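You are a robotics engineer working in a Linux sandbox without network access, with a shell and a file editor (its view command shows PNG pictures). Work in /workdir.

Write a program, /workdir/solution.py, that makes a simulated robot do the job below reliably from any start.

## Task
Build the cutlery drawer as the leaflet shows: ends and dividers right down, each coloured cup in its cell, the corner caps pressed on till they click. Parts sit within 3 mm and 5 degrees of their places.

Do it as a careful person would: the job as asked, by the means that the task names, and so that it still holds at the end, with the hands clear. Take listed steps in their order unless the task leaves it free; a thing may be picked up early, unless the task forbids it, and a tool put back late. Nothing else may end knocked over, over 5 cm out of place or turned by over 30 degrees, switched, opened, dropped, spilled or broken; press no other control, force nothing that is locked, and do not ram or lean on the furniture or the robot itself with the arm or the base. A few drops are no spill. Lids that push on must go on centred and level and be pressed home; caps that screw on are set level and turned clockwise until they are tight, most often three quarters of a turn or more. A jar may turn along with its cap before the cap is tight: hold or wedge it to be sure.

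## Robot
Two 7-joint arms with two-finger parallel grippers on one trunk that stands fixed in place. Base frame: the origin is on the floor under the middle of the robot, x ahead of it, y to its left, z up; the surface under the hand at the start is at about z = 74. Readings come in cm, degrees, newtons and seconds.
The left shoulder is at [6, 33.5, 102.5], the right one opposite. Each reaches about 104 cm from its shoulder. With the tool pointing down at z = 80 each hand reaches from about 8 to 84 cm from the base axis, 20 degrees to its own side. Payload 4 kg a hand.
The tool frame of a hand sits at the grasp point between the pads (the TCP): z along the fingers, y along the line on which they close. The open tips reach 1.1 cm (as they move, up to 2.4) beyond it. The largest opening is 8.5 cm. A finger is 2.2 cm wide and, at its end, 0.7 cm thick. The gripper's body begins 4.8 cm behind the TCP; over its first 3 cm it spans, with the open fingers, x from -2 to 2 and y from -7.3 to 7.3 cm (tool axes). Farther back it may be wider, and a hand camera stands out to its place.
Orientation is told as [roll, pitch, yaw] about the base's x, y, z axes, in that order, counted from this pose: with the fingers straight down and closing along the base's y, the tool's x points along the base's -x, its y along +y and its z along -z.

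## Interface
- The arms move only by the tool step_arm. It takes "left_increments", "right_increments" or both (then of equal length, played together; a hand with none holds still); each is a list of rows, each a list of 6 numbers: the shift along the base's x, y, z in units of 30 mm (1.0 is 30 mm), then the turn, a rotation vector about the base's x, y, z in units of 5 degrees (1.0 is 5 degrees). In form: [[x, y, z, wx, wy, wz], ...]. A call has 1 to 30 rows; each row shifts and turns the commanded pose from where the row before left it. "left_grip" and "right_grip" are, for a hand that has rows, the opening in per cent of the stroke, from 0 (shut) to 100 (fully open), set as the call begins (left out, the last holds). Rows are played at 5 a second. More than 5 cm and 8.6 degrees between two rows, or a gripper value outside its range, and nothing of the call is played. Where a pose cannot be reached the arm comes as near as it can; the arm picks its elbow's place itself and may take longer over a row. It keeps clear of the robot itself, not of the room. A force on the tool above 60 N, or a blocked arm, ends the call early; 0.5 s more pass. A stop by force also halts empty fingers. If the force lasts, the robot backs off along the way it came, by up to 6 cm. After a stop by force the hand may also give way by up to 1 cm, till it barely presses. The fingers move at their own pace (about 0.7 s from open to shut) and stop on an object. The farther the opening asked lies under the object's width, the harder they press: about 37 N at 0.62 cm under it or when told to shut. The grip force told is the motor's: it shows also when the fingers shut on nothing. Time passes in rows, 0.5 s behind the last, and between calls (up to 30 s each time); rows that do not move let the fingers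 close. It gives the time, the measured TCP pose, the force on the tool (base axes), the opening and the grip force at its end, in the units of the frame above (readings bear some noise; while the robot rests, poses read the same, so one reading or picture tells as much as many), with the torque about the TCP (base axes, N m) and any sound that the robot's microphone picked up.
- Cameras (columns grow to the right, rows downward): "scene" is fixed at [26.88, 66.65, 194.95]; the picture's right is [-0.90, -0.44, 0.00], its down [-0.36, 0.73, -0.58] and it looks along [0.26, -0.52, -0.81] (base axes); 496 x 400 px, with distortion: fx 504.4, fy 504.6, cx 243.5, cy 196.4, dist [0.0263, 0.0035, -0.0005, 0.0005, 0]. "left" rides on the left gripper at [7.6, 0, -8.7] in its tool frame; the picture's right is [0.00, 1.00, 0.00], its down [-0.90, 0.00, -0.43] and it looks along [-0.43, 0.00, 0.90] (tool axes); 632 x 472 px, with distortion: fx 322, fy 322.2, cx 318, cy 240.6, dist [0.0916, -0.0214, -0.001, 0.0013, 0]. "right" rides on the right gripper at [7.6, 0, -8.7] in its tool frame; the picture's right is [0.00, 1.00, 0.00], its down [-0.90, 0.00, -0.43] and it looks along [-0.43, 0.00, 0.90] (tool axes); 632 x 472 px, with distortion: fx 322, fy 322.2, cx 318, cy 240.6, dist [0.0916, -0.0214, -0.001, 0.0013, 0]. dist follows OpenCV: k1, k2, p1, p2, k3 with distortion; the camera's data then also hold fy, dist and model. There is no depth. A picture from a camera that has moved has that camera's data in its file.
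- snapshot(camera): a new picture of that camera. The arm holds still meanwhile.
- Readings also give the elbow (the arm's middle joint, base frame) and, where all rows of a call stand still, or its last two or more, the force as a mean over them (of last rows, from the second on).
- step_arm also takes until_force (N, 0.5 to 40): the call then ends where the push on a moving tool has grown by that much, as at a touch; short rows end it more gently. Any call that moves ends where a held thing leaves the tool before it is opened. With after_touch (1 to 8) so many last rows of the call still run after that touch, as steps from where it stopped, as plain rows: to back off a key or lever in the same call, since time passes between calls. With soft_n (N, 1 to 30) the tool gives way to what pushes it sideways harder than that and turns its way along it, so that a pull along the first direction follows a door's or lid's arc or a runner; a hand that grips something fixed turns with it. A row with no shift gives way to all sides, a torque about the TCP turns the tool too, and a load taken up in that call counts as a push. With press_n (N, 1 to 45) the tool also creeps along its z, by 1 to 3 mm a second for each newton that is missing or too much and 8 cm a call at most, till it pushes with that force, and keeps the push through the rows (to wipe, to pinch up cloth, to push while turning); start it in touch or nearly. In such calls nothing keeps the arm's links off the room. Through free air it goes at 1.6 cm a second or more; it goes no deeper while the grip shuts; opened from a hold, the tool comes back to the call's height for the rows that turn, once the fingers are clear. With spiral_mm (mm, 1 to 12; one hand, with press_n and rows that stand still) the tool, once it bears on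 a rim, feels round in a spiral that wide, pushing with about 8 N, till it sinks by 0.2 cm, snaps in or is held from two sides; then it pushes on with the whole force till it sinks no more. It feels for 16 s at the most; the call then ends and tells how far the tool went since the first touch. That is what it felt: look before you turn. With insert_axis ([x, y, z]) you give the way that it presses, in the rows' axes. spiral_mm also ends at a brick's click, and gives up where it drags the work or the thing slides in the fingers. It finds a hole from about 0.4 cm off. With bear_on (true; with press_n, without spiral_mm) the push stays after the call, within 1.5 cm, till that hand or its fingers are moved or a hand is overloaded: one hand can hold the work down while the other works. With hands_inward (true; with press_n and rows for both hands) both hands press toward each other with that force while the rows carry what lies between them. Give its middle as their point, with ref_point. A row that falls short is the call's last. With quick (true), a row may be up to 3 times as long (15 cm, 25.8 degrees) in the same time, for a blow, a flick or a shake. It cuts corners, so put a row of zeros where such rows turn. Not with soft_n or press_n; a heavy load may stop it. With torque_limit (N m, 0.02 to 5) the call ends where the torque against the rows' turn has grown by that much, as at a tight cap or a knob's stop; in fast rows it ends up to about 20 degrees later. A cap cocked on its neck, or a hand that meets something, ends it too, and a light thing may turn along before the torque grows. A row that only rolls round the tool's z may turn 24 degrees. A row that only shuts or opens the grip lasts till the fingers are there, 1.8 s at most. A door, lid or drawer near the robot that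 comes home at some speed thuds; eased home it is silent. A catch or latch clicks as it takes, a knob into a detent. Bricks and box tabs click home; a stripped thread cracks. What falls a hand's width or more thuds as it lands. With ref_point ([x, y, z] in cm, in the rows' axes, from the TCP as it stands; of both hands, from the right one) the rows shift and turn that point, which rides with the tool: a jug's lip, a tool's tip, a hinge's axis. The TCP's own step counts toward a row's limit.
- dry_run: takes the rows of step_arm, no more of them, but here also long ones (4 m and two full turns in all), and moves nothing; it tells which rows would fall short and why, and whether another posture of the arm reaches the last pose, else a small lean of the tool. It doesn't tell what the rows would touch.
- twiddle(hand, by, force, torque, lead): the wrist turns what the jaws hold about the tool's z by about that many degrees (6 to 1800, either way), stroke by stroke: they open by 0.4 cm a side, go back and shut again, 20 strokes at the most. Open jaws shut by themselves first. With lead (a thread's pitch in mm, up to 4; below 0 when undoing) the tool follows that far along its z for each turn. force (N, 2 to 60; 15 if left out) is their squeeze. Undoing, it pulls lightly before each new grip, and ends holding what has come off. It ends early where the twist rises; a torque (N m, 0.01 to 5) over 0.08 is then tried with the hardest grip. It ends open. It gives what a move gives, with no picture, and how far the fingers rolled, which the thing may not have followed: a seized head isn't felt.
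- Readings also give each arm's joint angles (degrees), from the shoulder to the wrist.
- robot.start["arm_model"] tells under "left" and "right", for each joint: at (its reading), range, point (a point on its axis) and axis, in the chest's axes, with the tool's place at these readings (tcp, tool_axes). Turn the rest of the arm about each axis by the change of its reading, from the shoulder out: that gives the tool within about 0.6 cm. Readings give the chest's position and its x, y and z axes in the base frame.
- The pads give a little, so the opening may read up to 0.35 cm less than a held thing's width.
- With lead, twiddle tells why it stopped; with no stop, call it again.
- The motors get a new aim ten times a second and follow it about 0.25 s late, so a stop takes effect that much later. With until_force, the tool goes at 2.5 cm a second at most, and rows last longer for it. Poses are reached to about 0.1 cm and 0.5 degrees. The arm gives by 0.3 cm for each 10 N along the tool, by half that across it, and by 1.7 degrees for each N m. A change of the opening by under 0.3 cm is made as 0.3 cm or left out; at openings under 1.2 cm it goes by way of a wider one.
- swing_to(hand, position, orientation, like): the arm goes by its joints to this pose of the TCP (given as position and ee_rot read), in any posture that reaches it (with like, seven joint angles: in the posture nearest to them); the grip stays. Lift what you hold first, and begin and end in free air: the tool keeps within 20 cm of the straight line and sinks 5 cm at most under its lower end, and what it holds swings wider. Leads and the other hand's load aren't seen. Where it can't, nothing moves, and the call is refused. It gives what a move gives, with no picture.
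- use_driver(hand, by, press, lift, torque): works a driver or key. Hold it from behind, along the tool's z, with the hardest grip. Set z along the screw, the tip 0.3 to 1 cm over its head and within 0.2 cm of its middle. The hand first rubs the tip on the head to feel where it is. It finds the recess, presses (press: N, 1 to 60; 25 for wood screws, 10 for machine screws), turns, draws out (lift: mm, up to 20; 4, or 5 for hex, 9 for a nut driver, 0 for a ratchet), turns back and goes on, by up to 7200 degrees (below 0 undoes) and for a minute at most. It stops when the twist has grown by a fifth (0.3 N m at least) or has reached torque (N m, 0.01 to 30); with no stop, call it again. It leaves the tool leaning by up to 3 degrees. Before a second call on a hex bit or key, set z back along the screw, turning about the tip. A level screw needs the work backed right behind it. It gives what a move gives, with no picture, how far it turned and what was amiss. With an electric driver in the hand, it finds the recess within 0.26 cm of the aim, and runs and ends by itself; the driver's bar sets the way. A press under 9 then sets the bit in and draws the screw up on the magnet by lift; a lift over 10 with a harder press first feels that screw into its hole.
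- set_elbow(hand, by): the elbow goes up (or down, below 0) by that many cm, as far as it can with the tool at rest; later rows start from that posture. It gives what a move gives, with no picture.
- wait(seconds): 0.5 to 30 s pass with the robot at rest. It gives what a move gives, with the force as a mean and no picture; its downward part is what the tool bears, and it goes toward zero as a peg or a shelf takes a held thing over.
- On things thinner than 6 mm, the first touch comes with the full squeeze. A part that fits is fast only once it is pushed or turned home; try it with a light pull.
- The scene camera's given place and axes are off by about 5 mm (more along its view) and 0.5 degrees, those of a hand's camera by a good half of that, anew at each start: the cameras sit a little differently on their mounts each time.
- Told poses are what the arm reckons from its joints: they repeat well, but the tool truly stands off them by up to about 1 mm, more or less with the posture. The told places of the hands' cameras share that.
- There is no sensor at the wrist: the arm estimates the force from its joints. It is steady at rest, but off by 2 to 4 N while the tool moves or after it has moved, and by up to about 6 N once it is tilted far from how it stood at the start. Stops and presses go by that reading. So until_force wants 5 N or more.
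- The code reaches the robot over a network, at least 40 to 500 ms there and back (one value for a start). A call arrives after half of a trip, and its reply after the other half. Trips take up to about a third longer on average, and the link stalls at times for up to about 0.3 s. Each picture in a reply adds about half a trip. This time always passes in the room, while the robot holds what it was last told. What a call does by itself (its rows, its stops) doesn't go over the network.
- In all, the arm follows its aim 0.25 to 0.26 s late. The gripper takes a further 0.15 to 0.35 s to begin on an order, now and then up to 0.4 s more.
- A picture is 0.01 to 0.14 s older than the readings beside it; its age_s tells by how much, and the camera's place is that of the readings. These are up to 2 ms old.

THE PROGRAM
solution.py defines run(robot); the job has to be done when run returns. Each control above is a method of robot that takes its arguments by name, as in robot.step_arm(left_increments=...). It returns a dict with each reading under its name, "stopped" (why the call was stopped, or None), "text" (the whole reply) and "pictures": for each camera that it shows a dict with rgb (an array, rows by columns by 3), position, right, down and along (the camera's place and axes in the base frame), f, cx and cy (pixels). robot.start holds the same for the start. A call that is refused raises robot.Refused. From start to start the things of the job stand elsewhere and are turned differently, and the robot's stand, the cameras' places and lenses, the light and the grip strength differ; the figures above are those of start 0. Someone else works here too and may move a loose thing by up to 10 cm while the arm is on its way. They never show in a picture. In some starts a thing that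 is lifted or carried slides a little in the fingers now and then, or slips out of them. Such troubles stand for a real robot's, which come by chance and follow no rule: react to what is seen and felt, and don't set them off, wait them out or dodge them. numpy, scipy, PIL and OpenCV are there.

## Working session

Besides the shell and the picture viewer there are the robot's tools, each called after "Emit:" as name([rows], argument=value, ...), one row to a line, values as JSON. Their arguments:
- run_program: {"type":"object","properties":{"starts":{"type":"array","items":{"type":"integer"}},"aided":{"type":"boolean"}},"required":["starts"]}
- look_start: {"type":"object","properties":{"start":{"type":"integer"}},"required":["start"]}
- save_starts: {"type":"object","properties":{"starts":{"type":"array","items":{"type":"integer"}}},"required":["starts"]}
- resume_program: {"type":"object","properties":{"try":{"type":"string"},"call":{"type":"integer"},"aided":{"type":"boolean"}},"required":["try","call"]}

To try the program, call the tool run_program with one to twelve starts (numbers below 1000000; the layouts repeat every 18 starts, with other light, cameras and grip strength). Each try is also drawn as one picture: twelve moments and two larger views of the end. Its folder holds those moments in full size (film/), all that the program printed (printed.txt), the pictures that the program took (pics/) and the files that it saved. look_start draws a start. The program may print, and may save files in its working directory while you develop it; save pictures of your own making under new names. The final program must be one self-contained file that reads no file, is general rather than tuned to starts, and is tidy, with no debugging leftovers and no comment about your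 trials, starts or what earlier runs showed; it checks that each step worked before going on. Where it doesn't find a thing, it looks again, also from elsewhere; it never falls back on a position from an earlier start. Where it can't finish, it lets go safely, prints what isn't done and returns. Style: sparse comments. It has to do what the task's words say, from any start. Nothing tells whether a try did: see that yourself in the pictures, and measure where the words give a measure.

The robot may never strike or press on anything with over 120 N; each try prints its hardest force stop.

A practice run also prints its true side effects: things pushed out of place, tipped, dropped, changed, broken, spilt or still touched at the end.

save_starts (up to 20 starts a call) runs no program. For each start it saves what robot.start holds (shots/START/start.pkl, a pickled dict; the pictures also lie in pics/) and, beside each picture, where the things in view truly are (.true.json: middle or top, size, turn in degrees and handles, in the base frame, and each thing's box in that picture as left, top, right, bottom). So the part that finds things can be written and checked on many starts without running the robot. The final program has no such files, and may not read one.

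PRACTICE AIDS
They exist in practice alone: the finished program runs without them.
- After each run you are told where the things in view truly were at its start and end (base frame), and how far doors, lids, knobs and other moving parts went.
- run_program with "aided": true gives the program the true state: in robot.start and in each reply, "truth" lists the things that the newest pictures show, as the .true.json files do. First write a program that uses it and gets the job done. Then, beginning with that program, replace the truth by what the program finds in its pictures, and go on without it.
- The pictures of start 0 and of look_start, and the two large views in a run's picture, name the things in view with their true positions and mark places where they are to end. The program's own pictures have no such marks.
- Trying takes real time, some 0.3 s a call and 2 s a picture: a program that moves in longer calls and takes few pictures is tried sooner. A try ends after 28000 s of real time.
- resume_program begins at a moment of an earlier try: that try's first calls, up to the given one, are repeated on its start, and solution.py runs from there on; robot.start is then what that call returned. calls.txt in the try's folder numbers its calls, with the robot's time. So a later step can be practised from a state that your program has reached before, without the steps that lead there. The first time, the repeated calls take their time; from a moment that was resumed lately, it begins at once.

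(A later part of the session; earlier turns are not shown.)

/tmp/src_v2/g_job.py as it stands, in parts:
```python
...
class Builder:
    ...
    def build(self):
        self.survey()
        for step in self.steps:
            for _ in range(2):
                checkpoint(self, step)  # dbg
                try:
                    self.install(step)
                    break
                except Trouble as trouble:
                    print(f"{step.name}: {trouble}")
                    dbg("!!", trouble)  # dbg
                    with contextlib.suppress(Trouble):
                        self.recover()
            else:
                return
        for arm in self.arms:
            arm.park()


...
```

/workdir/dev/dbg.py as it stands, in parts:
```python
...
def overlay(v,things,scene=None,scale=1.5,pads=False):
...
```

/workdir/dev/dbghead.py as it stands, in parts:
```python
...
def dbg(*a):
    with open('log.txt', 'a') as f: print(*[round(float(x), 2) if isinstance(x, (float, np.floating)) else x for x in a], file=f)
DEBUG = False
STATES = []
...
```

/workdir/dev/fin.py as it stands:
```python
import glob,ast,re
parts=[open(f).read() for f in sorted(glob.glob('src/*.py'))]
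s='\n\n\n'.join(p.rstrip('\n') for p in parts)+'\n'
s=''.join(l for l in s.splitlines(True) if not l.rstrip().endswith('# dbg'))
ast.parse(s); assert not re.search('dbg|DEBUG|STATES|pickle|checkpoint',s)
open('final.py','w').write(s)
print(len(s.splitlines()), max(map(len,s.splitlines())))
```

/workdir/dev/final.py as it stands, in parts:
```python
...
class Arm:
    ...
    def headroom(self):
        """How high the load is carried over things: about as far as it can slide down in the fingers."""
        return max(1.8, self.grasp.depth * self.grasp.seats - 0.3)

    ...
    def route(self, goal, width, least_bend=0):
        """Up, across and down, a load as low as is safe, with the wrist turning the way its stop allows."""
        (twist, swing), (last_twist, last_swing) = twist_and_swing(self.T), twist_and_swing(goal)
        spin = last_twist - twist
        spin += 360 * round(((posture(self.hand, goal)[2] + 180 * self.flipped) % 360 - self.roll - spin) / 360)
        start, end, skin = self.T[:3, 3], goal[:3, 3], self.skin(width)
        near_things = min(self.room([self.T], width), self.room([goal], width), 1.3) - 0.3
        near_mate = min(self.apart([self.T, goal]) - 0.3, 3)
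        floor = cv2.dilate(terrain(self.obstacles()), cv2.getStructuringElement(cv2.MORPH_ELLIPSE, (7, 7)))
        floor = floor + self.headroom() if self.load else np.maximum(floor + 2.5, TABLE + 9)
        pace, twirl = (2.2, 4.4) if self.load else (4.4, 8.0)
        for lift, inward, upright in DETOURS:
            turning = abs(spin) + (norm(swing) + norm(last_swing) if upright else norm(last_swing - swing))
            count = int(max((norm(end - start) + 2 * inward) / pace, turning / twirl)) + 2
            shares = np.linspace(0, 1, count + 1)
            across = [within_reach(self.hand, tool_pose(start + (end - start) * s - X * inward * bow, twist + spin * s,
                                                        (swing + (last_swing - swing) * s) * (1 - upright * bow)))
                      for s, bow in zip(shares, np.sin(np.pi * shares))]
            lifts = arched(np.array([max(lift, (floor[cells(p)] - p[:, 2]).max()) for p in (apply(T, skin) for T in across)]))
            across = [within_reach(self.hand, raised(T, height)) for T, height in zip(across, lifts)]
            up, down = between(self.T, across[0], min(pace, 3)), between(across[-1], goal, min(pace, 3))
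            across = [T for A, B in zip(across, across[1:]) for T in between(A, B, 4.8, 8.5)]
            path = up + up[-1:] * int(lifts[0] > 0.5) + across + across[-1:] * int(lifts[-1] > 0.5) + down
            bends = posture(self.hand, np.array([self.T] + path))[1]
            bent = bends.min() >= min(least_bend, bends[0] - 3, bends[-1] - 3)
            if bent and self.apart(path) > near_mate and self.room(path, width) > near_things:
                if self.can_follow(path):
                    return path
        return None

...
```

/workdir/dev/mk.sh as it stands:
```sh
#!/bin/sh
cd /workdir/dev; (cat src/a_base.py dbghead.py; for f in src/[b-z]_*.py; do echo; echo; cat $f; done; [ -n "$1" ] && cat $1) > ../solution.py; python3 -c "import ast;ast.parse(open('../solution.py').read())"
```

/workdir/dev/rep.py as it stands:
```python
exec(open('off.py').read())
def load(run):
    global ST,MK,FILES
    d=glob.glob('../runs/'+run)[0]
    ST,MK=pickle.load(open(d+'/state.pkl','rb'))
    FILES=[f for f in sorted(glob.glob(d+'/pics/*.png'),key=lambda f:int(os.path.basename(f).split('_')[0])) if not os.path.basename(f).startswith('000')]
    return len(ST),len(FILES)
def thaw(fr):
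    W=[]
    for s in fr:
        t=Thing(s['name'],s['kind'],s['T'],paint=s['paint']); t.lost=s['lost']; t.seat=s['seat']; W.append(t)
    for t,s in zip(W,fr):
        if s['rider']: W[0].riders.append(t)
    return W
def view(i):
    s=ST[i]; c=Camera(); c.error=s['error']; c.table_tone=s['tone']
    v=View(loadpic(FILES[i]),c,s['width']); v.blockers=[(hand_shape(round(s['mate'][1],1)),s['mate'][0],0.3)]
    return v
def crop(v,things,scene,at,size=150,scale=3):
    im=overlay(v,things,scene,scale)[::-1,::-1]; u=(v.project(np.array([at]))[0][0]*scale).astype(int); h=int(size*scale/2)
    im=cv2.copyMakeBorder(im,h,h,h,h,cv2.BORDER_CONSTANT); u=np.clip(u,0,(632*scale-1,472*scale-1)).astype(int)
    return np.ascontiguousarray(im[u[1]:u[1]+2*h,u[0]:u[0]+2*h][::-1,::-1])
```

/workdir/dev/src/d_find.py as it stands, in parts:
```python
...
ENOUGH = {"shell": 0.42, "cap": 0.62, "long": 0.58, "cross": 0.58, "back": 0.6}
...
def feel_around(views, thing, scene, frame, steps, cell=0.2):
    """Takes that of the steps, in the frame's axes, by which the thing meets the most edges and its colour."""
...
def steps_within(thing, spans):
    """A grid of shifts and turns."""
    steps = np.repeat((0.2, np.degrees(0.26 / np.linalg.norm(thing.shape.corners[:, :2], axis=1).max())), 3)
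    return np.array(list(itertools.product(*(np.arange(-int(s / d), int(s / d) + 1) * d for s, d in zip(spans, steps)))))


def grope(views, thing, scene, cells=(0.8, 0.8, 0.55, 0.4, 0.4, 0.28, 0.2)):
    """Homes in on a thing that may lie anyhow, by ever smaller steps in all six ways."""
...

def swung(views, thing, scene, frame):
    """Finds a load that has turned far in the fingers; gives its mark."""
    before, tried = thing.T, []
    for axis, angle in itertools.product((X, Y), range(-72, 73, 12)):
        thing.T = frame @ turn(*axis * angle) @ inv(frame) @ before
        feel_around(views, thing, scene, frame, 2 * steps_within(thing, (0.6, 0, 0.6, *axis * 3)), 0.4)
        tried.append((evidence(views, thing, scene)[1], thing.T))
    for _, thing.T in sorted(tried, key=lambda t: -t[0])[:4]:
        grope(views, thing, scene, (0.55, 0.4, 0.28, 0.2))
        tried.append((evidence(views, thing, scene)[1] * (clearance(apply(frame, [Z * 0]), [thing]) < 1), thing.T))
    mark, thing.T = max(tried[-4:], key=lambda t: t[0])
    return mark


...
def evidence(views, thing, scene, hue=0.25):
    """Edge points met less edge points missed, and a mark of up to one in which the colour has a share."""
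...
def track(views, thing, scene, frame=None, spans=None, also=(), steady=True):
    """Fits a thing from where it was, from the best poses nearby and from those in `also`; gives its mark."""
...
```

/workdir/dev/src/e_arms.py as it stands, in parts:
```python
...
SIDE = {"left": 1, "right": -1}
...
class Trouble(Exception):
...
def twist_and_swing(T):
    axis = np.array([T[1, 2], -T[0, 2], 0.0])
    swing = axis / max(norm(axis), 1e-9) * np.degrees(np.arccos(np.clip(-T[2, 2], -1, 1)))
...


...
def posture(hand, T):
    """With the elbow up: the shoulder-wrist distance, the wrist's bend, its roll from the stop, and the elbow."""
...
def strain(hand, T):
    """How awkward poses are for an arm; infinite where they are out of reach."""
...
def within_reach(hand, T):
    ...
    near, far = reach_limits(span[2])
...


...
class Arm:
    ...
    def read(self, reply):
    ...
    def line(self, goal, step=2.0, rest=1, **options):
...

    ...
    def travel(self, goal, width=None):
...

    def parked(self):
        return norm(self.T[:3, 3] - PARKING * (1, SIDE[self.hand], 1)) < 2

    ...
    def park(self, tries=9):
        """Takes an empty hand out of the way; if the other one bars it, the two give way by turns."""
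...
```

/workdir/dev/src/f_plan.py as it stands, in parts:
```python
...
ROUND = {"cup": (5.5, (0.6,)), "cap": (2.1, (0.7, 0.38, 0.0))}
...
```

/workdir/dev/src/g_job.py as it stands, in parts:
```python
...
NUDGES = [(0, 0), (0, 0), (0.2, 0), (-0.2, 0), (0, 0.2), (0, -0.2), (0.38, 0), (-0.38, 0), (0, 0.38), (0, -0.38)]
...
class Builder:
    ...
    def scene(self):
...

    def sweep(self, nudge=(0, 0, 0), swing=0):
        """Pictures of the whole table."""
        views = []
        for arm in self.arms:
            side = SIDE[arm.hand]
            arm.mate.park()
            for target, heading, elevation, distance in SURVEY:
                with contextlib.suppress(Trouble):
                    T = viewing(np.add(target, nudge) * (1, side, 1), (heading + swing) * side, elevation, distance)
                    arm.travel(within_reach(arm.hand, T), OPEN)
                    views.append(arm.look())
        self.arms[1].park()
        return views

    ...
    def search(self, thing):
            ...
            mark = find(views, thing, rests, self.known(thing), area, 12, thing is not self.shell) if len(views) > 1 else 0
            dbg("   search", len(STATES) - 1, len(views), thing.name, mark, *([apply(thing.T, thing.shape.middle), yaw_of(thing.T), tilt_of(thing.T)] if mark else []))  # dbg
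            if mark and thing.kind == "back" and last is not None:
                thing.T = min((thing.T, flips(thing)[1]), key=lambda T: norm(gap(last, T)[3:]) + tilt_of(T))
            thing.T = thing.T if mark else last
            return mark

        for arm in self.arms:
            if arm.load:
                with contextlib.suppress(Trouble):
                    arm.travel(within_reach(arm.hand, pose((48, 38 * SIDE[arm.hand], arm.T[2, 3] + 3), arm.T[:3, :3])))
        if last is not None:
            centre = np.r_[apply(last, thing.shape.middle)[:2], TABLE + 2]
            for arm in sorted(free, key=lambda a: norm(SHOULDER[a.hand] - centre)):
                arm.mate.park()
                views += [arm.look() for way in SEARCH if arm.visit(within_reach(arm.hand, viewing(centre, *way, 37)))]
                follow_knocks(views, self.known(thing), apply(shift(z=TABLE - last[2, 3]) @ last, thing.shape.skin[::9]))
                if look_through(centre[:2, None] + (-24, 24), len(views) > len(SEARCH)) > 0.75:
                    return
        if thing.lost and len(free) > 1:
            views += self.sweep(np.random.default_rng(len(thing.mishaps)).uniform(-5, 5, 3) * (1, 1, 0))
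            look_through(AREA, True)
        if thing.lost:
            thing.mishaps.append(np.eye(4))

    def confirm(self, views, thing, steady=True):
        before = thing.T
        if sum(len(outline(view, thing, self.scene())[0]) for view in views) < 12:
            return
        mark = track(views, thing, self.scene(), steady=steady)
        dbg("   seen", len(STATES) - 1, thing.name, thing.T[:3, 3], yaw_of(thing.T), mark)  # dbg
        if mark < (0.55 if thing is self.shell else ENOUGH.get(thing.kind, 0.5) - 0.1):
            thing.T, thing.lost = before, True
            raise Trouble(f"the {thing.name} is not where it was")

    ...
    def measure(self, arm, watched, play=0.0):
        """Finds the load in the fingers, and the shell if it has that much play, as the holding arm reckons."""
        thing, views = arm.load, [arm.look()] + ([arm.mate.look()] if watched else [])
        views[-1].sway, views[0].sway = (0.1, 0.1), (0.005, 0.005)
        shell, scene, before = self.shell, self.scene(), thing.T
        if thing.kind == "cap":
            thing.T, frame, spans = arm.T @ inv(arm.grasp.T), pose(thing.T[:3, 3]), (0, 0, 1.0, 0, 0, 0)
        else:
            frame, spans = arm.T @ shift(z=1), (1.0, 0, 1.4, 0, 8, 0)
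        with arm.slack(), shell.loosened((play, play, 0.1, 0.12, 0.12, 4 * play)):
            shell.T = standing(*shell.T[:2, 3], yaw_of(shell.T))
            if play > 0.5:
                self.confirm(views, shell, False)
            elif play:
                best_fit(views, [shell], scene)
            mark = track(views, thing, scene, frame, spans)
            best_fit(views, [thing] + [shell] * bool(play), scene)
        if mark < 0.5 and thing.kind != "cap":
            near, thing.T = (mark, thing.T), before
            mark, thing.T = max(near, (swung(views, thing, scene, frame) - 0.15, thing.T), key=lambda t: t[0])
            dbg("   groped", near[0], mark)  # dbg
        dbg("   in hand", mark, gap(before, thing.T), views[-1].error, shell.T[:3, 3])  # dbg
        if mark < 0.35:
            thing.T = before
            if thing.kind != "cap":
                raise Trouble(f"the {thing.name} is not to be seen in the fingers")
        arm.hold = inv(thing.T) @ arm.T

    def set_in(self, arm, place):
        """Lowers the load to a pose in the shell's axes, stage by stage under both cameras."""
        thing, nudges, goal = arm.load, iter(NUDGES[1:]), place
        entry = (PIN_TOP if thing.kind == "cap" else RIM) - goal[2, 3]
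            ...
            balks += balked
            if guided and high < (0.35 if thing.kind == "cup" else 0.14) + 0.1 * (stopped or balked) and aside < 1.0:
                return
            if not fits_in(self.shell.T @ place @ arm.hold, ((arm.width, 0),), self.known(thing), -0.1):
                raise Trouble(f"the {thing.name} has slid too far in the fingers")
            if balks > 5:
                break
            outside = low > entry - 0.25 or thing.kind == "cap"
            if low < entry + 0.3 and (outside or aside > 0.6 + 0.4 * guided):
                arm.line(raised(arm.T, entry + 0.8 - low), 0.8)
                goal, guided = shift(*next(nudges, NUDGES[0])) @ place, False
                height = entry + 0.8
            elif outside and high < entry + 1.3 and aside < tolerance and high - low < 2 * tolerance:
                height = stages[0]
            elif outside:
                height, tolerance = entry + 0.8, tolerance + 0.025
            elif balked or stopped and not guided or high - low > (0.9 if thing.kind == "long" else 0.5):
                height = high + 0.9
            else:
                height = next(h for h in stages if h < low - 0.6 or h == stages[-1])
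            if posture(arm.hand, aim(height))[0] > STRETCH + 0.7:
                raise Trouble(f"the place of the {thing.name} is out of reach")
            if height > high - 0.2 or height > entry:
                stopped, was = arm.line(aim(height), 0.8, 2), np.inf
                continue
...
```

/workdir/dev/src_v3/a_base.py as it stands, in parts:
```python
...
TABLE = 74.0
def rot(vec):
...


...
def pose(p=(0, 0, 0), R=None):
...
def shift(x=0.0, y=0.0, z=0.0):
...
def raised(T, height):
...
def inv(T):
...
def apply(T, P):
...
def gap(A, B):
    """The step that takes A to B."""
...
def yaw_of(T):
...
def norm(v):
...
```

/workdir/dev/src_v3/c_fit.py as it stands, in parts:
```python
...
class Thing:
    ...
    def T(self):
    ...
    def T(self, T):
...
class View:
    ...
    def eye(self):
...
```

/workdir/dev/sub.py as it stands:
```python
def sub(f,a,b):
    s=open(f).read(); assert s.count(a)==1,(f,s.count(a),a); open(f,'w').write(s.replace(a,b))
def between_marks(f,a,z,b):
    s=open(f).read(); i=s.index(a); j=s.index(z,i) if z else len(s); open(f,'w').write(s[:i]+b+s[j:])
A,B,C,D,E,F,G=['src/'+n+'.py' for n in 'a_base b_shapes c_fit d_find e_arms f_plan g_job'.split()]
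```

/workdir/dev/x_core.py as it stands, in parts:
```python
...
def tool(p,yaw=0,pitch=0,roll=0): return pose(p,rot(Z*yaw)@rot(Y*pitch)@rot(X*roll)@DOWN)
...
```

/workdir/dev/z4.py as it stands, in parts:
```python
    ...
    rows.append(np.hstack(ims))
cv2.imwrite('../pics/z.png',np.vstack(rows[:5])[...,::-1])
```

View /workdir/runs/064_start140/film.png

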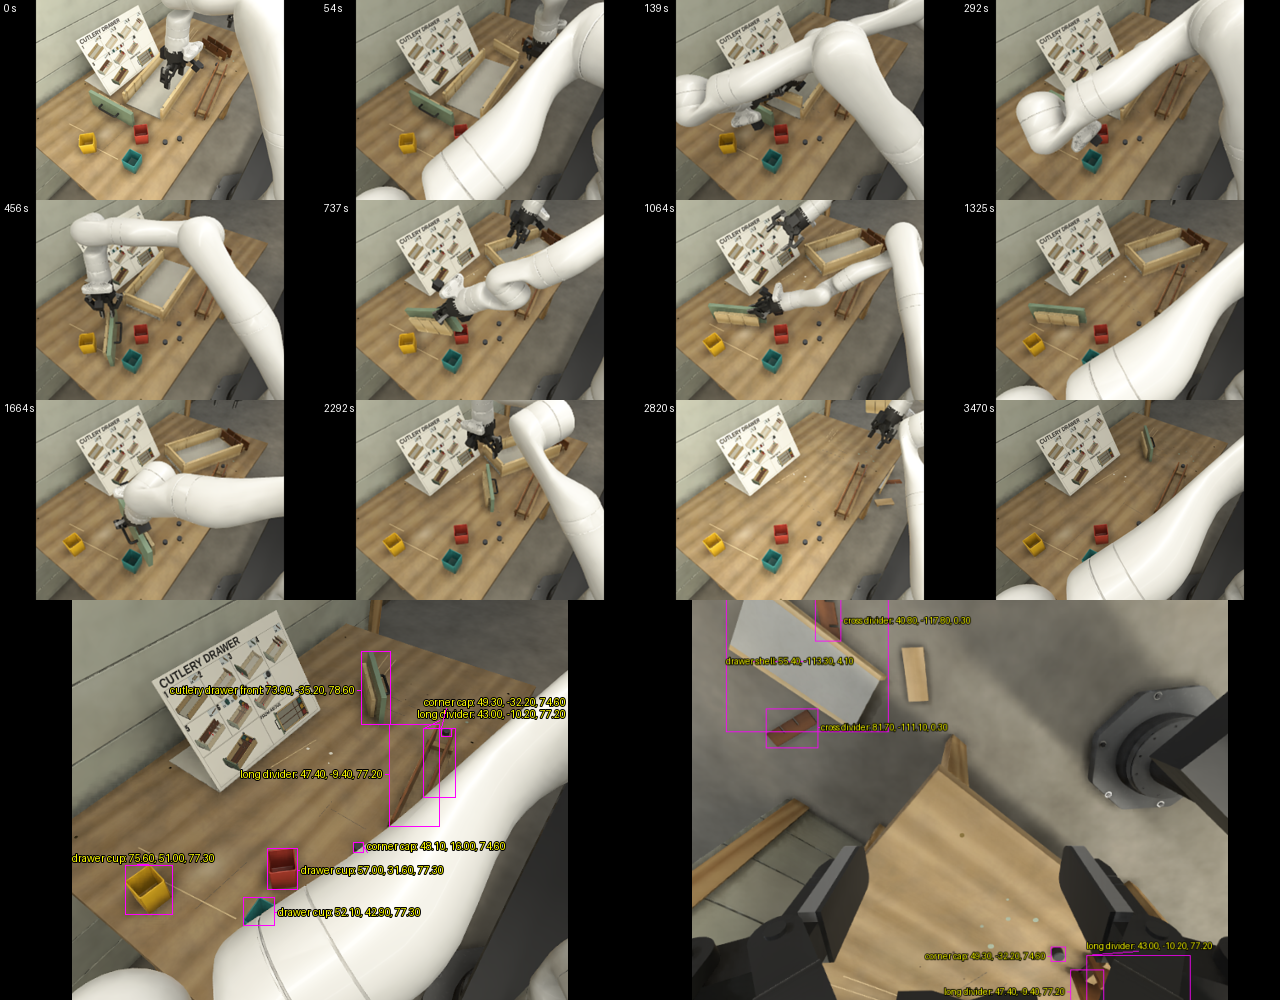

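```bash
cd /workdir/dev; sed -n 150,330p ../runs/064_start140/log.txt | cut -c1-190 | grep -v "in hand 0.[89]" | awk '!(/cannot follow/ && n++>40)' | head -130
```

```text
   gripped 1.61 1.6
   in hand 0.65 [ 0.   -0.09 -0.09 -0.17  0.14 -0.  ] [-0.07 -0.12  0.   -0.09  0.06  0.  ] [67.84  0.68 74.  ]
   down [ 0.05 -0.01 -0.12  0.24 -0.04 -0.07]
 plan the front 4.35 left seat 1.6 [ 70.17 -17.78  74.8 ]
   seen 92 front [68.01 40.07 73.98] 40.1 0.94
   seen 93 front [67.65 39.1  73.98] 40.18 0.86
   round [0.01 0.04 0.06 0.11 0.03 0.15]
   gripped 1.61 1.6
   seen 95 shell [67.83  0.45 74.06] 97.13 0.17
!! the shell is not where it was
== 3 the front clock 497.9 cpu 143 mem 227 262
    elbow off left 509.1 [ 16.9  24.6 142.3] [ 15.46  34.07 143.5 ] [ 41.1  18.2  57.1 132.5  58.4 -18.1 -63. ] [55.53 38.2  96.17]
   search 101 6 shell 0.0
    elbow off left 590.8 [ 15.79  28.2  143.08] [ 15.04  34.23 143.59] [ 29.5  14.4  42.7 124.9  80.1 -10.5 -83.2] [58.52 38.83 99.12]
   search 107 6 shell 0.0
!! the shell is not to be found
== 4 the front clock 634.2 cpu 237 mem 227 262
    cannot follow left -360.0 17 20 1
    cannot follow left 0 0 0 0
    cannot follow left 0 0 0 1
    cannot follow left 0 4 0 0
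    cannot follow left 0 0 10 0
    cannot follow left 0 4 8 1
    cannot follow left 0 9 0 0
    cannot follow left 0 5 10 0
    cannot follow left 0 9 0 1
    cannot follow left 0 15 0 0
    cannot follow left 0 11 12 1
    cannot follow left 0 5 22 0
    cannot follow left 0 5 22 1
    cannot follow left 0 21 8 0
    cannot follow left 0 17 20 1
    cannot follow left -360.0 17 20 1
    cannot follow left 0 0 0 0
    cannot follow left 0 0 0 1
    cannot follow left 0 4 0 0
    cannot follow left 0 0 10 0
    cannot follow left 0 4 8 1
    cannot follow left 0 9 0 0
    cannot follow left 0 5 10 0
    cannot follow left 0 9 0 1
    cannot follow left 0 15 0 0
    cannot follow left 0 11 12 1
    cannot follow left 0 5 22 0
    cannot follow left 0 5 22 1
    cannot follow left 0 21 8 0
    cannot follow left 0 17 20 1
    cannot follow left -360.0 0 0 0
    cannot follow left -360.0 0 0 1
    cannot follow left -360.0 4 0 0
    cannot follow left -360.0 0 10 0
    cannot follow left -360.0 4 8 1
    cannot follow left -360.0 9 0 0
    cannot follow left -360.0 5 10 0
    cannot follow left -360.0 9 0 1
    cannot follow left -360.0 15 0 0
    cannot follow left -360.0 11 12 1
    cannot follow left -360.0 5 22 0
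   search 113 6 shell 0.0
```

```bash
cd /workdir/dev; awk '$2>470 && $2<512' ../runs/064_start140/calls.txt; cat > z9.py <<'E'
exec(open('rep.py').read())
print(load('064_start140'))
ims=[]
for i in (92,93,94,95):
    v=view(i); W=thaw(ST[i]['things']); print(i,ST[i]['hand'],v.tool[:3,3],twist_and_swing(v.tool),posture(ST[i]['hand'],v.tool),W[2].T[:3,3],round(yaw_of(W[2].T)))
    im=overlay(v,[W[0],W[2]],[t for t in W if t.T is not None],1); im=np.ascontiguousarray(im); cv2.putText(im,str(i),(5,20),0,0.7,(255,0,0),2); ims.append(im)
cv2.imwrite('../pics/z.png',np.vstack([np.hstack(ims[i:i+2]) for i in range(0,len(ims),2)])[...,::-1])
E
python3 z9.py
```

```text
225 470.4 s step_arm
226 470.7 s snapshot
227 474.2 s step_arm
228 476.0 s step_arm
229 477.8 s step_arm
230 478.1 s dry_run
231 484.9 s step_arm
232 487.9 s step_arm
233 493.5 s dry_run
234 497.9 s step_arm
235 498.2 s snapshot
236 498.7 s snapshot
237 500.3 s dry_run
238 507.2 s step_arm
239 509.1 s step_arm
240 509.5 s dry_run
(416, 416)
92 left [65.677 39.075 94.516] (np.float64(130.01423785223813), array([-34.505, -29.02 ,   0.   ])) (array(52.615), np.float64(55.40637528764659), np.float64(68.58107556322574), array([ 29.28 ,  44.917, 135.642])) [68. 40. 74.] 40
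93 left [65.916 39.058 86.925] (np.float64(130.01109772102507), array([-34.493, -29.011,   0.   ])) (array(51.348), np.float64(50.23651647351745), np.float64(57.68454271793325), array([ 32.877,  46.599, 132.11 ])) [68.006 40.073 73.984] 40
94 left [ 69.765 -19.845  93.737] (np.float64(-172.41495462175806), array([  6.324, -45.454,   0.   ])) (array(71.333), np.float64(65.58587851316207), np.float64(253.2388416747255), array([ 29.153,   2.221, 118.509])) [ 70.197 -17.426  84.3  ] 98
95 right [ 66.163 -37.504  97.04 ] (np.float64(140.80596497745887), array([37.874,  0.24 ,  0.   ])) (array(67.254), np.float64(93.56215179634762), np.float64(164.1813206717296), array([ 37.498, -45.52 , 127.682])) [ 70.197 -17.426  84.3  ] 98
```

View /workdir/pics/z.png

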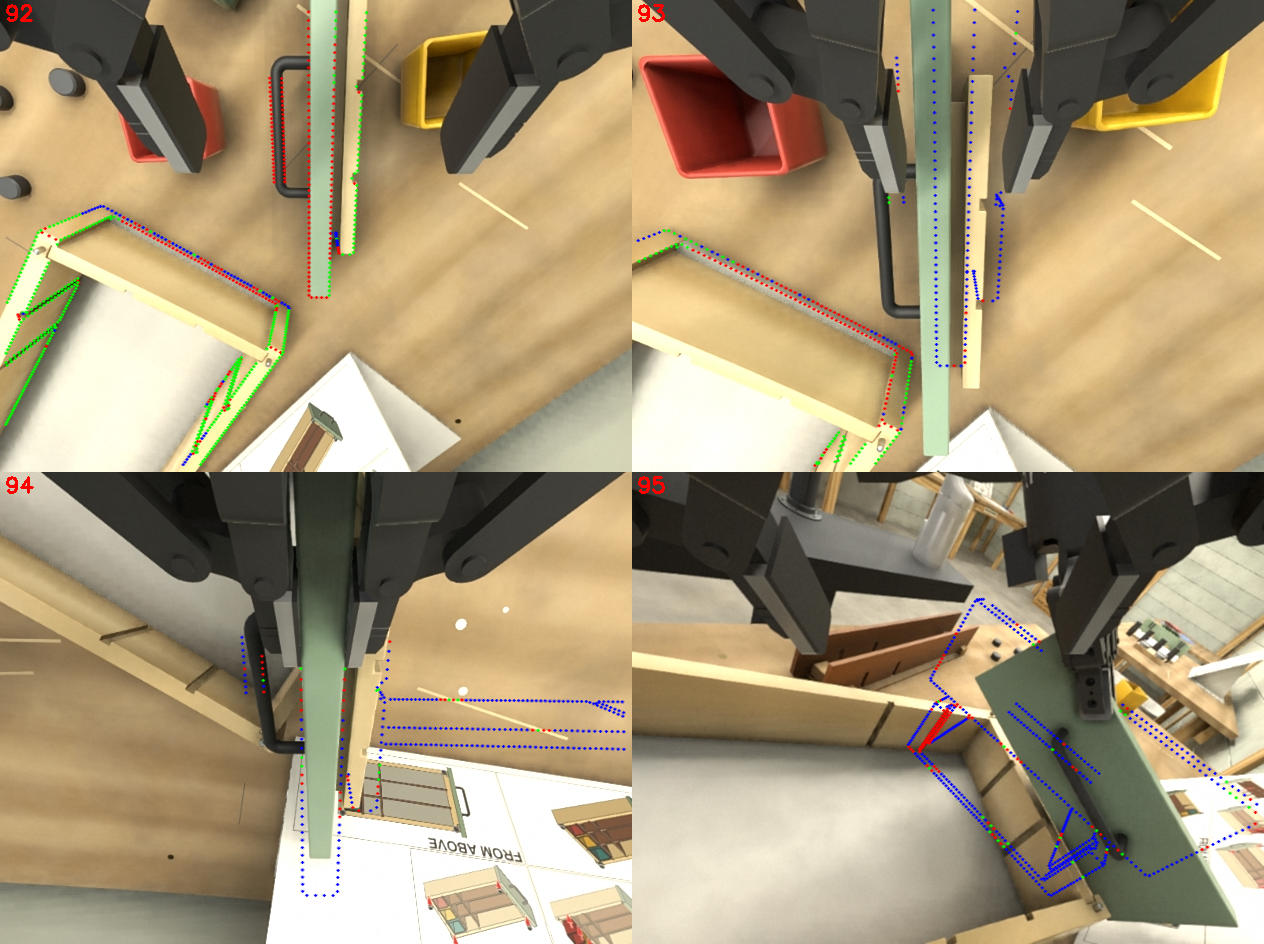

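```bash
cd /workdir/dev; cat > z17.py <<'E'
import glob,re,collections
C=collections.defaultdict(list)
for d in sorted(glob.glob('../runs/05[289]_*')+glob.glob('../runs/06[014]_*')):
    L=open(d+'/log.txt').read().split('\n'); cur=None; at=[]
    for l in L+['== 99 end clock']:
        if l.startswith('=='):
            if cur and at:
                C[cur].append(len(at))
                if len(at)>8 and 'cap' not in cur and 'cup' not in cur and 'start140' not in d: print(d[8:],cur,' '.join(at))
            cur=re.match(r'== \d+ (.*) clock',l).group(1); at=[]
        if l.startswith('   at'): at.append('/'.join(l.split()[1:4]))
for k,v in C.items(): print(k,sorted(collections.Counter(v).items()))
E
python3 z17.py
```

```text
Traceback (most recent call last):
  File "/workdir/dev/z17.py", line 4, in <module>
    L=open(d+'/log.txt').read().split('\n'); cur=None; at=[]
      ~~~~^^^^^^^^^^^^^^
FileNotFoundError: [Errno 2] No such file or directory: '../runs/059_start119/log.txt'
```

```bash
cd /workdir/dev; sed -i "s#^    L=open#    if '119' in d: continue\n    L=open#" z17.py; python3 z17.py
```

```text
060_start127 a long divider 10.3/10.17/0.27 7.57/7.37/0.15 7.52/7.52/0.08 6.03/5.74/0.05 6.03/2.4/0.29 6.94/6.79/0.2 7.57/7.45/0.17 7.62/7.51/0.12 5.76/5.76/0.15 3.15/3.11/0.06 1.56/1.56/0.07 -0.01/-0.02/0.1
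061_start148 a long divider 10.48/10.24/0.5 7.65/7.41/0.06 6.3/6.2/0.18 7.28/7.13/0.15 7.64/7.35/0.14 5.8/5.67/0.05 3.24/3.02/0.04 1.67/1.52/0.07 -0.04/-0.11/0.09
064_start144 the front 8.98/8.94/0.27 7.58/7.48/0.06 6.67/5.31/0.32 7.36/7.25/0.41 7.55/7.48/0.03 5.77/5.77/0.07 2.56/2.5/0.09 0.42/0.15/0.09 0.42/0.14/0.1 0.42/0.14/0.11 0.42/0.15/0.09 0.42/0.22/0.1 0.41/0.14/0.11 0.79/0.72/0.08 0.44/0.26/0.16 0.43/0.16/0.15 0.43/0.16/0.06 0.43/0.16/0.08 0.33/0.14/0.23 0.43/0.15/0.11
064_start147 the front 8.41/8.16/0.39 7.53/7.51/0.04 6.65/6.17/0.23 7.52/7.51/0.05 5.83/5.82/0.07 2.48/2.45/0.06 0.49/0.4/0.09 0.47/0.4/0.07 1.33/1.29/0.06 0.46/0.44/0.07 0.46/0.44/0.06 1.36/1.32/0.05 0.47/0.45/0.02 0.48/0.44/0.03 1.4/1.38/0.04 0.45/0.45/0.08 0.43/0.43/0.08 1.31/1.28/0.06 0.48/0.43/0.07 0.45/0.44/0.06 1.34/1.29/0.05 0.5/0.41/0.05 0.46/0.4/0.04
the back [(5, 50), (6, 4), (7, 1), (8, 2), (26, 1)]
the front [(1, 1), (5, 49), (6, 1), (7, 3), (8, 1), (18, 1), (19, 1), (20, 3), (23, 2), (24, 1)]
a cross divider [(5, 101), (6, 2), (8, 1)]
a long divider [(6, 90), (7, 11), (8, 1), (9, 1), (12, 1)]
the teal cup [(1, 4), (4, 49), (5, 2), (6, 1)]
the yellow cup [(4, 51), (5, 1)]
the red cup [(1, 2), (4, 51), (5, 1)]
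a corner cap [(2, 203), (3, 3), (4, 2), (26, 1)]
```

```bash
cd /workdir/dev; cat > ed14.py <<'E'
exec(open('sub.py').read())
sub(D,'''def swung(views''','''def slid(views, thing, scene):
    """Tells whether a panel has moved far along its length, which its long edges do not show, and follows it."""
    axis, before = np.eye(3)[np.argmax(thing.shape.hi - thing.shape.lo)], thing.T
    votes = evidence(views, thing, scene)[0]
    tried = [(votes + 6 + 0.05 * abs(votes), before)]
    for along in (-10, -8, -6, -4, -2, 2, 4, 6, 8, 10):
        thing.T = before @ shift(*axis * along)
        feel_around(views, thing, scene, thing.T, steps_within(thing, (*axis, 0, 0, 0)))
        tried.append((evidence(views, thing, scene)[0], thing.T))
    if DEBUG: print("     ", np.round([t[0] for t in tried]))  # dbg
    _, thing.T = max(tried, key=lambda t: t[0])
    return thing.T is not before


def swung(views''')
E
python3 ed14.py; cat > z18.py <<'E'
exec(open('rep.py').read())
import re,sys
n=0
for d in sorted(glob.glob('../runs/'+sys.argv[1])):
    if '119' in d: continue
    load(d[8:]); L=open(d+'/log.txt').read().split('\n')
    for l in L:
        m=re.match(r'   seen (\d+) (front|back|long divider|cross divider) \[(.*?)\] \S+ (\S+)',l)
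        if not m or float(m[4])<0.5: continue
        i=int(m[1]); v=view(i); W=thaw(ST[i]['things']); p=np.array(m[3].split(),float)
        t=min((t for t in W if t.name==m[2] and t.T is not None),key=lambda t:norm(t.T[:3,3]-p)); S=[x for x in W if not x.lost and x.T is not None]
        mark=track([v],t,S); b=t.T; t0=time.time(); n+=1
        if slid([v],t,S):
            print(d[8:],i,t.name,round(mark,2),gap(b,t.T)[:3],evidence([v],t,S),round(time.time()-t0,2),flush=True); t.T=b; DEBUG=True; slid([v],t,S); DEBUG=False
print(n)
E
nproc; (python3 z18.py '064_*' > o1.txt & python3 z18.py '061_*' > o2.txt & python3 z18.py '060_*' > o3.txt & python3 z18.py '058_*' > o4.txt & wait); cat o[1-4].txt
```

```text
2
064_start140 93 front 0.86 [ 4.    -4.737 -0.001] (np.float64(168.30738107851755), np.float64(0.9701135828768588)) 0.44
      [101. 105. 125. 168. 119. 102.  67.  52.  41.  40.  20.]
32
164
163
170
```

```bash
cd /workdir/dev; cat > ed15.py <<'E'
exec(open('sub.py').read())
sub(G,'''        dbg("   seen", len(STATES) - 1, thing.name, thing.T[:3, 3], yaw_of(thing.T), mark)  # dbg
        if mark < (0.55 if thing is self.shell else ENOUGH.get(thing.kind, 0.5) - 0.1):
''','''        dbg("   seen", len(STATES) - 1, thing.name, thing.T[:3, 3], yaw_of(thing.T), mark)  # dbg
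        enough, sure = (0.55, 0.8) if thing is self.shell else (ENOUGH.get(thing.kind, 0.5) - 0.1, thing.kind not in ROUND)
        if mark < enough or mark < sure and slid(views, thing, self.scene()):
''')
sub(G,'''            if play > 0.5:
                self.confirm(views, shell, False)
''','''            if play > 0.5:
                with contextlib.suppress(Trouble):
                    self.confirm(views, shell, False)
''')
sub(G,'''        arm.hold = inv(thing.T) @ arm.T

''','''        arm.hold = inv(thing.T) @ arm.T
        if play and shell.lost:
            raise Trouble("the shell is not where it was")

''')
sub(G,'''        for arm in self.arms:
            side = SIDE[arm.hand]
            arm.mate.park()
''','''        for arm in [arm for arm in self.arms if not arm.load]:
            side = SIDE[arm.hand]
            arm.mate.park()
''')
sub(G,'''        if thing.lost and len(free) > 1:
''','''        if thing.lost and (len(free) > 1 or thing is self.shell):
''')
sub(G,'''            if arm.load:
                with contextlib.suppress(Trouble):
                    arm.travel(within_reach(arm.hand, pose((48, 38 * SIDE[arm.hand], arm.T[2, 3] + 3), arm.T[:3, :3])))
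''','''            if arm.load:
                with contextlib.suppress(Trouble):
                    arm.stand_by()
''')
sub(E,'''    def parked(self):''','''    def stand_by(self):
        """Takes the load to the arm's own side, well above the things."""
        height = max(self.T[2, 3], self.T[2, 3] + TABLE + 14 - apply(self.load.T, self.load.shape.corners)[:, 2].min())
        poses = [(abs(yaw) / 30, pose((x, 40 * SIDE[self.hand], height), rot(Z * yaw) @ self.T[:3, :3]))
                 for x in (40, 48, 56, 64) for yaw in range(-90, 91, 30)]
        self.travel(min(poses, key=lambda p: p[0] + strain(self.hand, p[1]))[1])

    def parked(self):''')
sub(G,'''            if low < entry + 0.3 and (outside or aside > 0.6 + 0.4 * guided):
                arm.line(raised(arm.T, entry + 0.8 - low), 0.8)
                goal, guided = shift(*next(nudges, NUDGES[0])) @ place, False
                height = entry + 0.8
''','''            caught = high > entry - 0.5 and (stopped or balked)
            if low < entry + 0.3 and (outside or caught or aside > 0.6 + 0.4 * guided):
                nudge, led = next(nudges, NUDGES[0]), gap(place, inv(self.shell.T) @ thing.T)[:2]
                if nudge == NUDGES[0] and not outside and high - low < 0.3 and norm(led) < 0.35:
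                    # the chamfers have shown the way
                    nudge = led
                arm.line(raised(arm.T, entry + 0.8 - low), 0.8)
                goal, guided, height = shift(*nudge) @ place, False, entry + 0.8
''')
sub(G,'''            elif balked or stopped and not guided or high''','''            elif balked or stopped and not guided or high''')
sub(D,'''        grope(views, thing, scene, (0.55, 0.4, 0.28, 0.2))
        tried.append((evidence(views, thing, scene)[1] * (clearance''','''        for _ in range(2):
            slid(views, thing, scene)
            grope(views, thing, scene, (0.55, 0.4, 0.28, 0.2))
        tried.append((evidence(views, thing, scene)[1] * (clearance''')
E
python3 ed15.py; cat > z16.py <<'E'
exec(open('rep.py').read())
for r,ii in (('061_start140',(32,34,36)),('064_start140',(94,))):
  load(r)
  for i in ii:
    vs=[view(i),view(i+1)]; W=thaw(ST[i]['things']); t=W[2]; b=t.T; t0=time.time()
    fr=vs[0].tool@shift(z=1)
    print(i,swung(vs,t,W,fr),gap(b,t.T),time.time()-t0)
E
python3 z16.py; grep -n "def set_in" -A62 src/g_job.py
```

```text
32 0.9150127471319051 [  5.844   0.647   1.45    4.646 -41.556  -0.141] 6.701277017593384
34 0.9388515310092298 [  5.845   0.632   1.419   4.568 -41.467  -0.133] 9.53344440460205
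36 0.9421264775950979 [  5.837   0.698   1.471   4.911 -41.399   0.051] 8.209854364395142
94 0.7071241316583158 [ 2.609  0.43  -1.569 -3.084 23.828  0.538] 6.057109355926514
256:    def set_in(self, arm, place):
257-        """Lowers the load to a pose in the shell's axes, stage by stage under both cameras."""
258-        thing, nudges, goal = arm.load, iter(NUDGES[1:]), place
259-        entry = (PIN_TOP if thing.kind == "cap" else RIM) - goal[2, 3]
260-        stages = {"cap": (-0.9,), "cup": (entry - 2, 0), "long": (entry - 0.9, 3.1, 1.6, -0.35)}
261-        stages = stages.get(thing.kind, (entry - 0.9, 2.5, -0.35))
262-        stopped, guided, tolerance, was, balks = False, False, 0.11, np.inf, 0
263-
264-        def aim(height):
265-            T = raised(self.shell.T @ goal, height)
266-            if guided:
267-                T[:2, 3] = thing.T[:2, 3] + np.clip(T[:2, 3] - thing.T[:2, 3], -0.1, 0.1)
268-            return T @ arm.hold
269-
270-        def on_pin():
271-            return "snap" in arm.heard or offset_from(thing, self.shell.T @ goal)[0] < 0.3
272-
273-        arm.travel(aim(entry + arm.headroom() + 0.4))
274-        watched = self.watch(arm.mate, thing, entry + arm.headroom() - 0.2, 3 * len(thing.mishaps) - 3)
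275-        for _ in range(26):
276-            # between its walls a part cannot be beside its place, whatever the little that shows of the shell says
277-            guided = thing.kind != "cap" and offset_from(thing, self.shell.T @ goal)[0] < entry - 0.5
278-            self.measure(arm, watched, 0.1 if guided else 1.0)
279-            high, low, aside = offset_from(thing, self.shell.T @ goal)
280-            dbg("   at", high, low, aside, gap(thing.T, self.shell.T @ goal))  # dbg
281-            balked = high > was - 0.3
282-            balks += balked
283-            if guided and high < (0.35 if thing.kind == "cup" else 0.14) + 0.1 * (stopped or balked) and aside < 1.0:
284-                return
285-            if not fits_in(self.shell.T @ place @ arm.hold, ((arm.width, 0),), self.known(thing), -0.1):
286-                raise Trouble(f"the {thing.name} has slid too far in the fingers")
287-            if balks > 5:
288-                break
289-            outside = low > entry - 0.25 or thing.kind == "cap"
290-            caught = high > entry - 0.5 and (stopped or balked)
291-            if low < entry + 0.3 and (outside or caught or aside > 0.6 + 0.4 * guided):
292-                nudge, led = next(nudges, NUDGES[0]), gap(place, inv(self.shell.T) @ thing.T)[:2]
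293-                if nudge == NUDGES[0] and not outside and high - low < 0.3 and norm(led) < 0.35:
294-                    # the chamfers have shown the way
295-                    nudge = led
296-                arm.line(raised(arm.T, entry + 0.8 - low), 0.8)
297-                goal, guided, height = shift(*nudge) @ place, False, entry + 0.8
298-            elif outside and high < entry + 1.3 and aside < tolerance and high - low < 2 * tolerance:
299-                height = stages[0]
300-            elif outside:
301-                height, tolerance = entry + 0.8, tolerance + 0.025
302-            elif balked or stopped and not guided or high - low > (0.9 if thing.kind == "long" else 0.5):
303-                height = high + 0.9
304-            else:
305-                height = next(h for h in stages if h < low - 0.6 or h == stages[-1])
306-            if posture(arm.hand, aim(height))[0] > STRETCH + 0.7:
307-                raise Trouble(f"the place of the {thing.name} is out of reach")
308-            if height > high - 0.2 or height > entry:
309-                stopped, was = arm.line(aim(height), 0.8, 2), np.inf
310-                continue
311-            was = high
312-            brink = aim(min(low, max(height + 0.9, 0.9 if thing.kind == "cap" else 0.4)))
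313-            stopped = arm.play(between(arm.T, brink, 0.45) + between(brink, aim(height), 0.15) + [aim(height)],
314-                               until_force=12 if guided else 8)
315-            if thing.kind == "cap" and not on_pin():
316-                dbg("   spiral from", offset_from(thing, self.shell.T @ goal)[0])  # dbg
317-                arm.play([arm.T] * 4, press_n=10, spiral_mm=3, insert_axis=[0, 0, -1])
318-            if thing.kind == "cap": dbg("   cap at", *offset_from(thing, self.shell.T @ goal))  # dbg
```

```bash
cd /workdir/dev; sed -i 's/TABLE + 14 - apply(self.load.T/TABLE + 12 - apply(self.load.T/' src/e_arms.py; cat > z19.py <<'E'
import glob,re,collections,numpy as np
C=collections.defaultdict(list)
for d in sorted(glob.glob('../runs/05[2-9]_*')+glob.glob('../runs/06[01]_*')):
    try: L=open(d+'/log.txt').read().split('\n')
    except Exception: continue
    fresh=False
    for l in L:
        if l.startswith('=='): cur=re.match(r'== \d+ (.*) clock',l).group(1)
        if 'gripped' in l: fresh=True; w=l.split()[-1]
        m=re.match(r'   in hand (\S+) \[(.*?)\]',l)
        if m and fresh:
            g=np.array(m[2].split(),float); fresh=False
            C[cur].append((round(float(np.linalg.norm(g[3:])),1),round(float(np.linalg.norm(g[:3])),1),w,d[8:]))
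for k,v in C.items(): print(k,len(v),sorted(v)[-6:])
E
python3 z19.py
```

```text
the back 76 [(0.9, 0.1, '1.2', '059_start114'), (0.9, 0.1, '1.2', '060_start126'), (0.9, 0.2, '1.2', '052_start95'), (1.0, 0.1, '1.2', '052_start100'), (1.0, 0.1, '1.2', '059_start118'), (1.0, 0.1, '1.2', '061_start140')]
the front 68 [(1.5, 0.6, '1.6', '058_start104'), (1.8, 0.3, '1.6', '060_start129'), (4.2, 0.8, '1.6', '058_start111'), (5.9, 0.9, '1.6', '052_start100'), (10.9, 1.7, '1.6', '061_start140'), (27.9, 5.2, '1.6', '061_start140')]
a cross divider 106 [(0.8, 0.1, '0.6', '059_start117'), (0.8, 0.1, '0.6', '059_start122'), (0.8, 0.1, '0.6', '060_start129'), (0.8, 0.1, '0.6', '061_start147'), (0.8, 0.1, '0.6', '061_start149'), (0.9, 0.1, '0.6', '052_start99')]
a long divider 106 [(0.9, 0.1, '0.6', '059_start117'), (0.9, 0.3, '0.6', '060_start135'), (0.9, 0.4, '0.6', '060_start129'), (1.1, 0.5, '0.6', '058_start101'), (1.2, 0.1, '0.6', '061_start148'), (1.9, 0.3, '0.6', '061_start144')]
the teal cup 56 [(1.7, 0.8, '5.6', '052_start99'), (1.9, 0.2, '5.6', '058_start106'), (2.3, 0.4, '5.6', '060_start126'), (3.3, 0.3, '5.6', '061_start144'), (4.9, 0.6, '5.6', '058_start103'), (6.4, 0.8, '5.6', '058_start108')]
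the yellow cup 52 [(1.1, 0.2, '5.6', '058_start105'), (1.7, 0.2, '5.6', '058_start104'), (3.8, 0.4, '5.6', '059_start116'), (3.9, 0.4, '5.6', '052_start96'), (4.1, 0.5, '5.6', '052_start98'), (6.1, 1.0, '5.6', '058_start103')]
the red cup 54 [(1.2, 0.0, '5.6', '058_start104'), (1.2, 0.1, '5.6', '059_start121'), (1.2, 0.2, '5.6', '060_start129'), (1.5, 0.1, '5.6', '059_start123'), (4.6, 0.5, '5.6', '058_start107'), (6.9, 0.8, '5.6', '059_start120')]
a corner cap 208 [(1.3, 0.0, '2.1', '061_start149'), (1.3, 0.1, '2.1', '052_start95'), (1.3, 0.1, '2.1', '060_start131'), (1.3, 0.1, '2.1', '061_start149'), (1.4, 0.1, '2.1', '060_start134'), (1.5, 0.0, '2.1', '061_start143')]
```

```bash
cd /workdir/dev; python3 - <<'E'
exec(open('sub.py').read())
sub(E,'''        floor = floor + self.headroom() if self.load else np.maximum(floor + 2.5, TABLE + 9)
''','''        floor = floor + self.headroom() + 1.5 * (self.load.kind == "front") if self.load else np.maximum(floor + 2.5, TABLE + 9)
''')
E
./mk.sh; python3 fin.py; python3 -m pyflakes final.py 2>&1 | head; awk 'length>130' final.py
```

```text
2235 129
python3.13: No module named pyflakes
```

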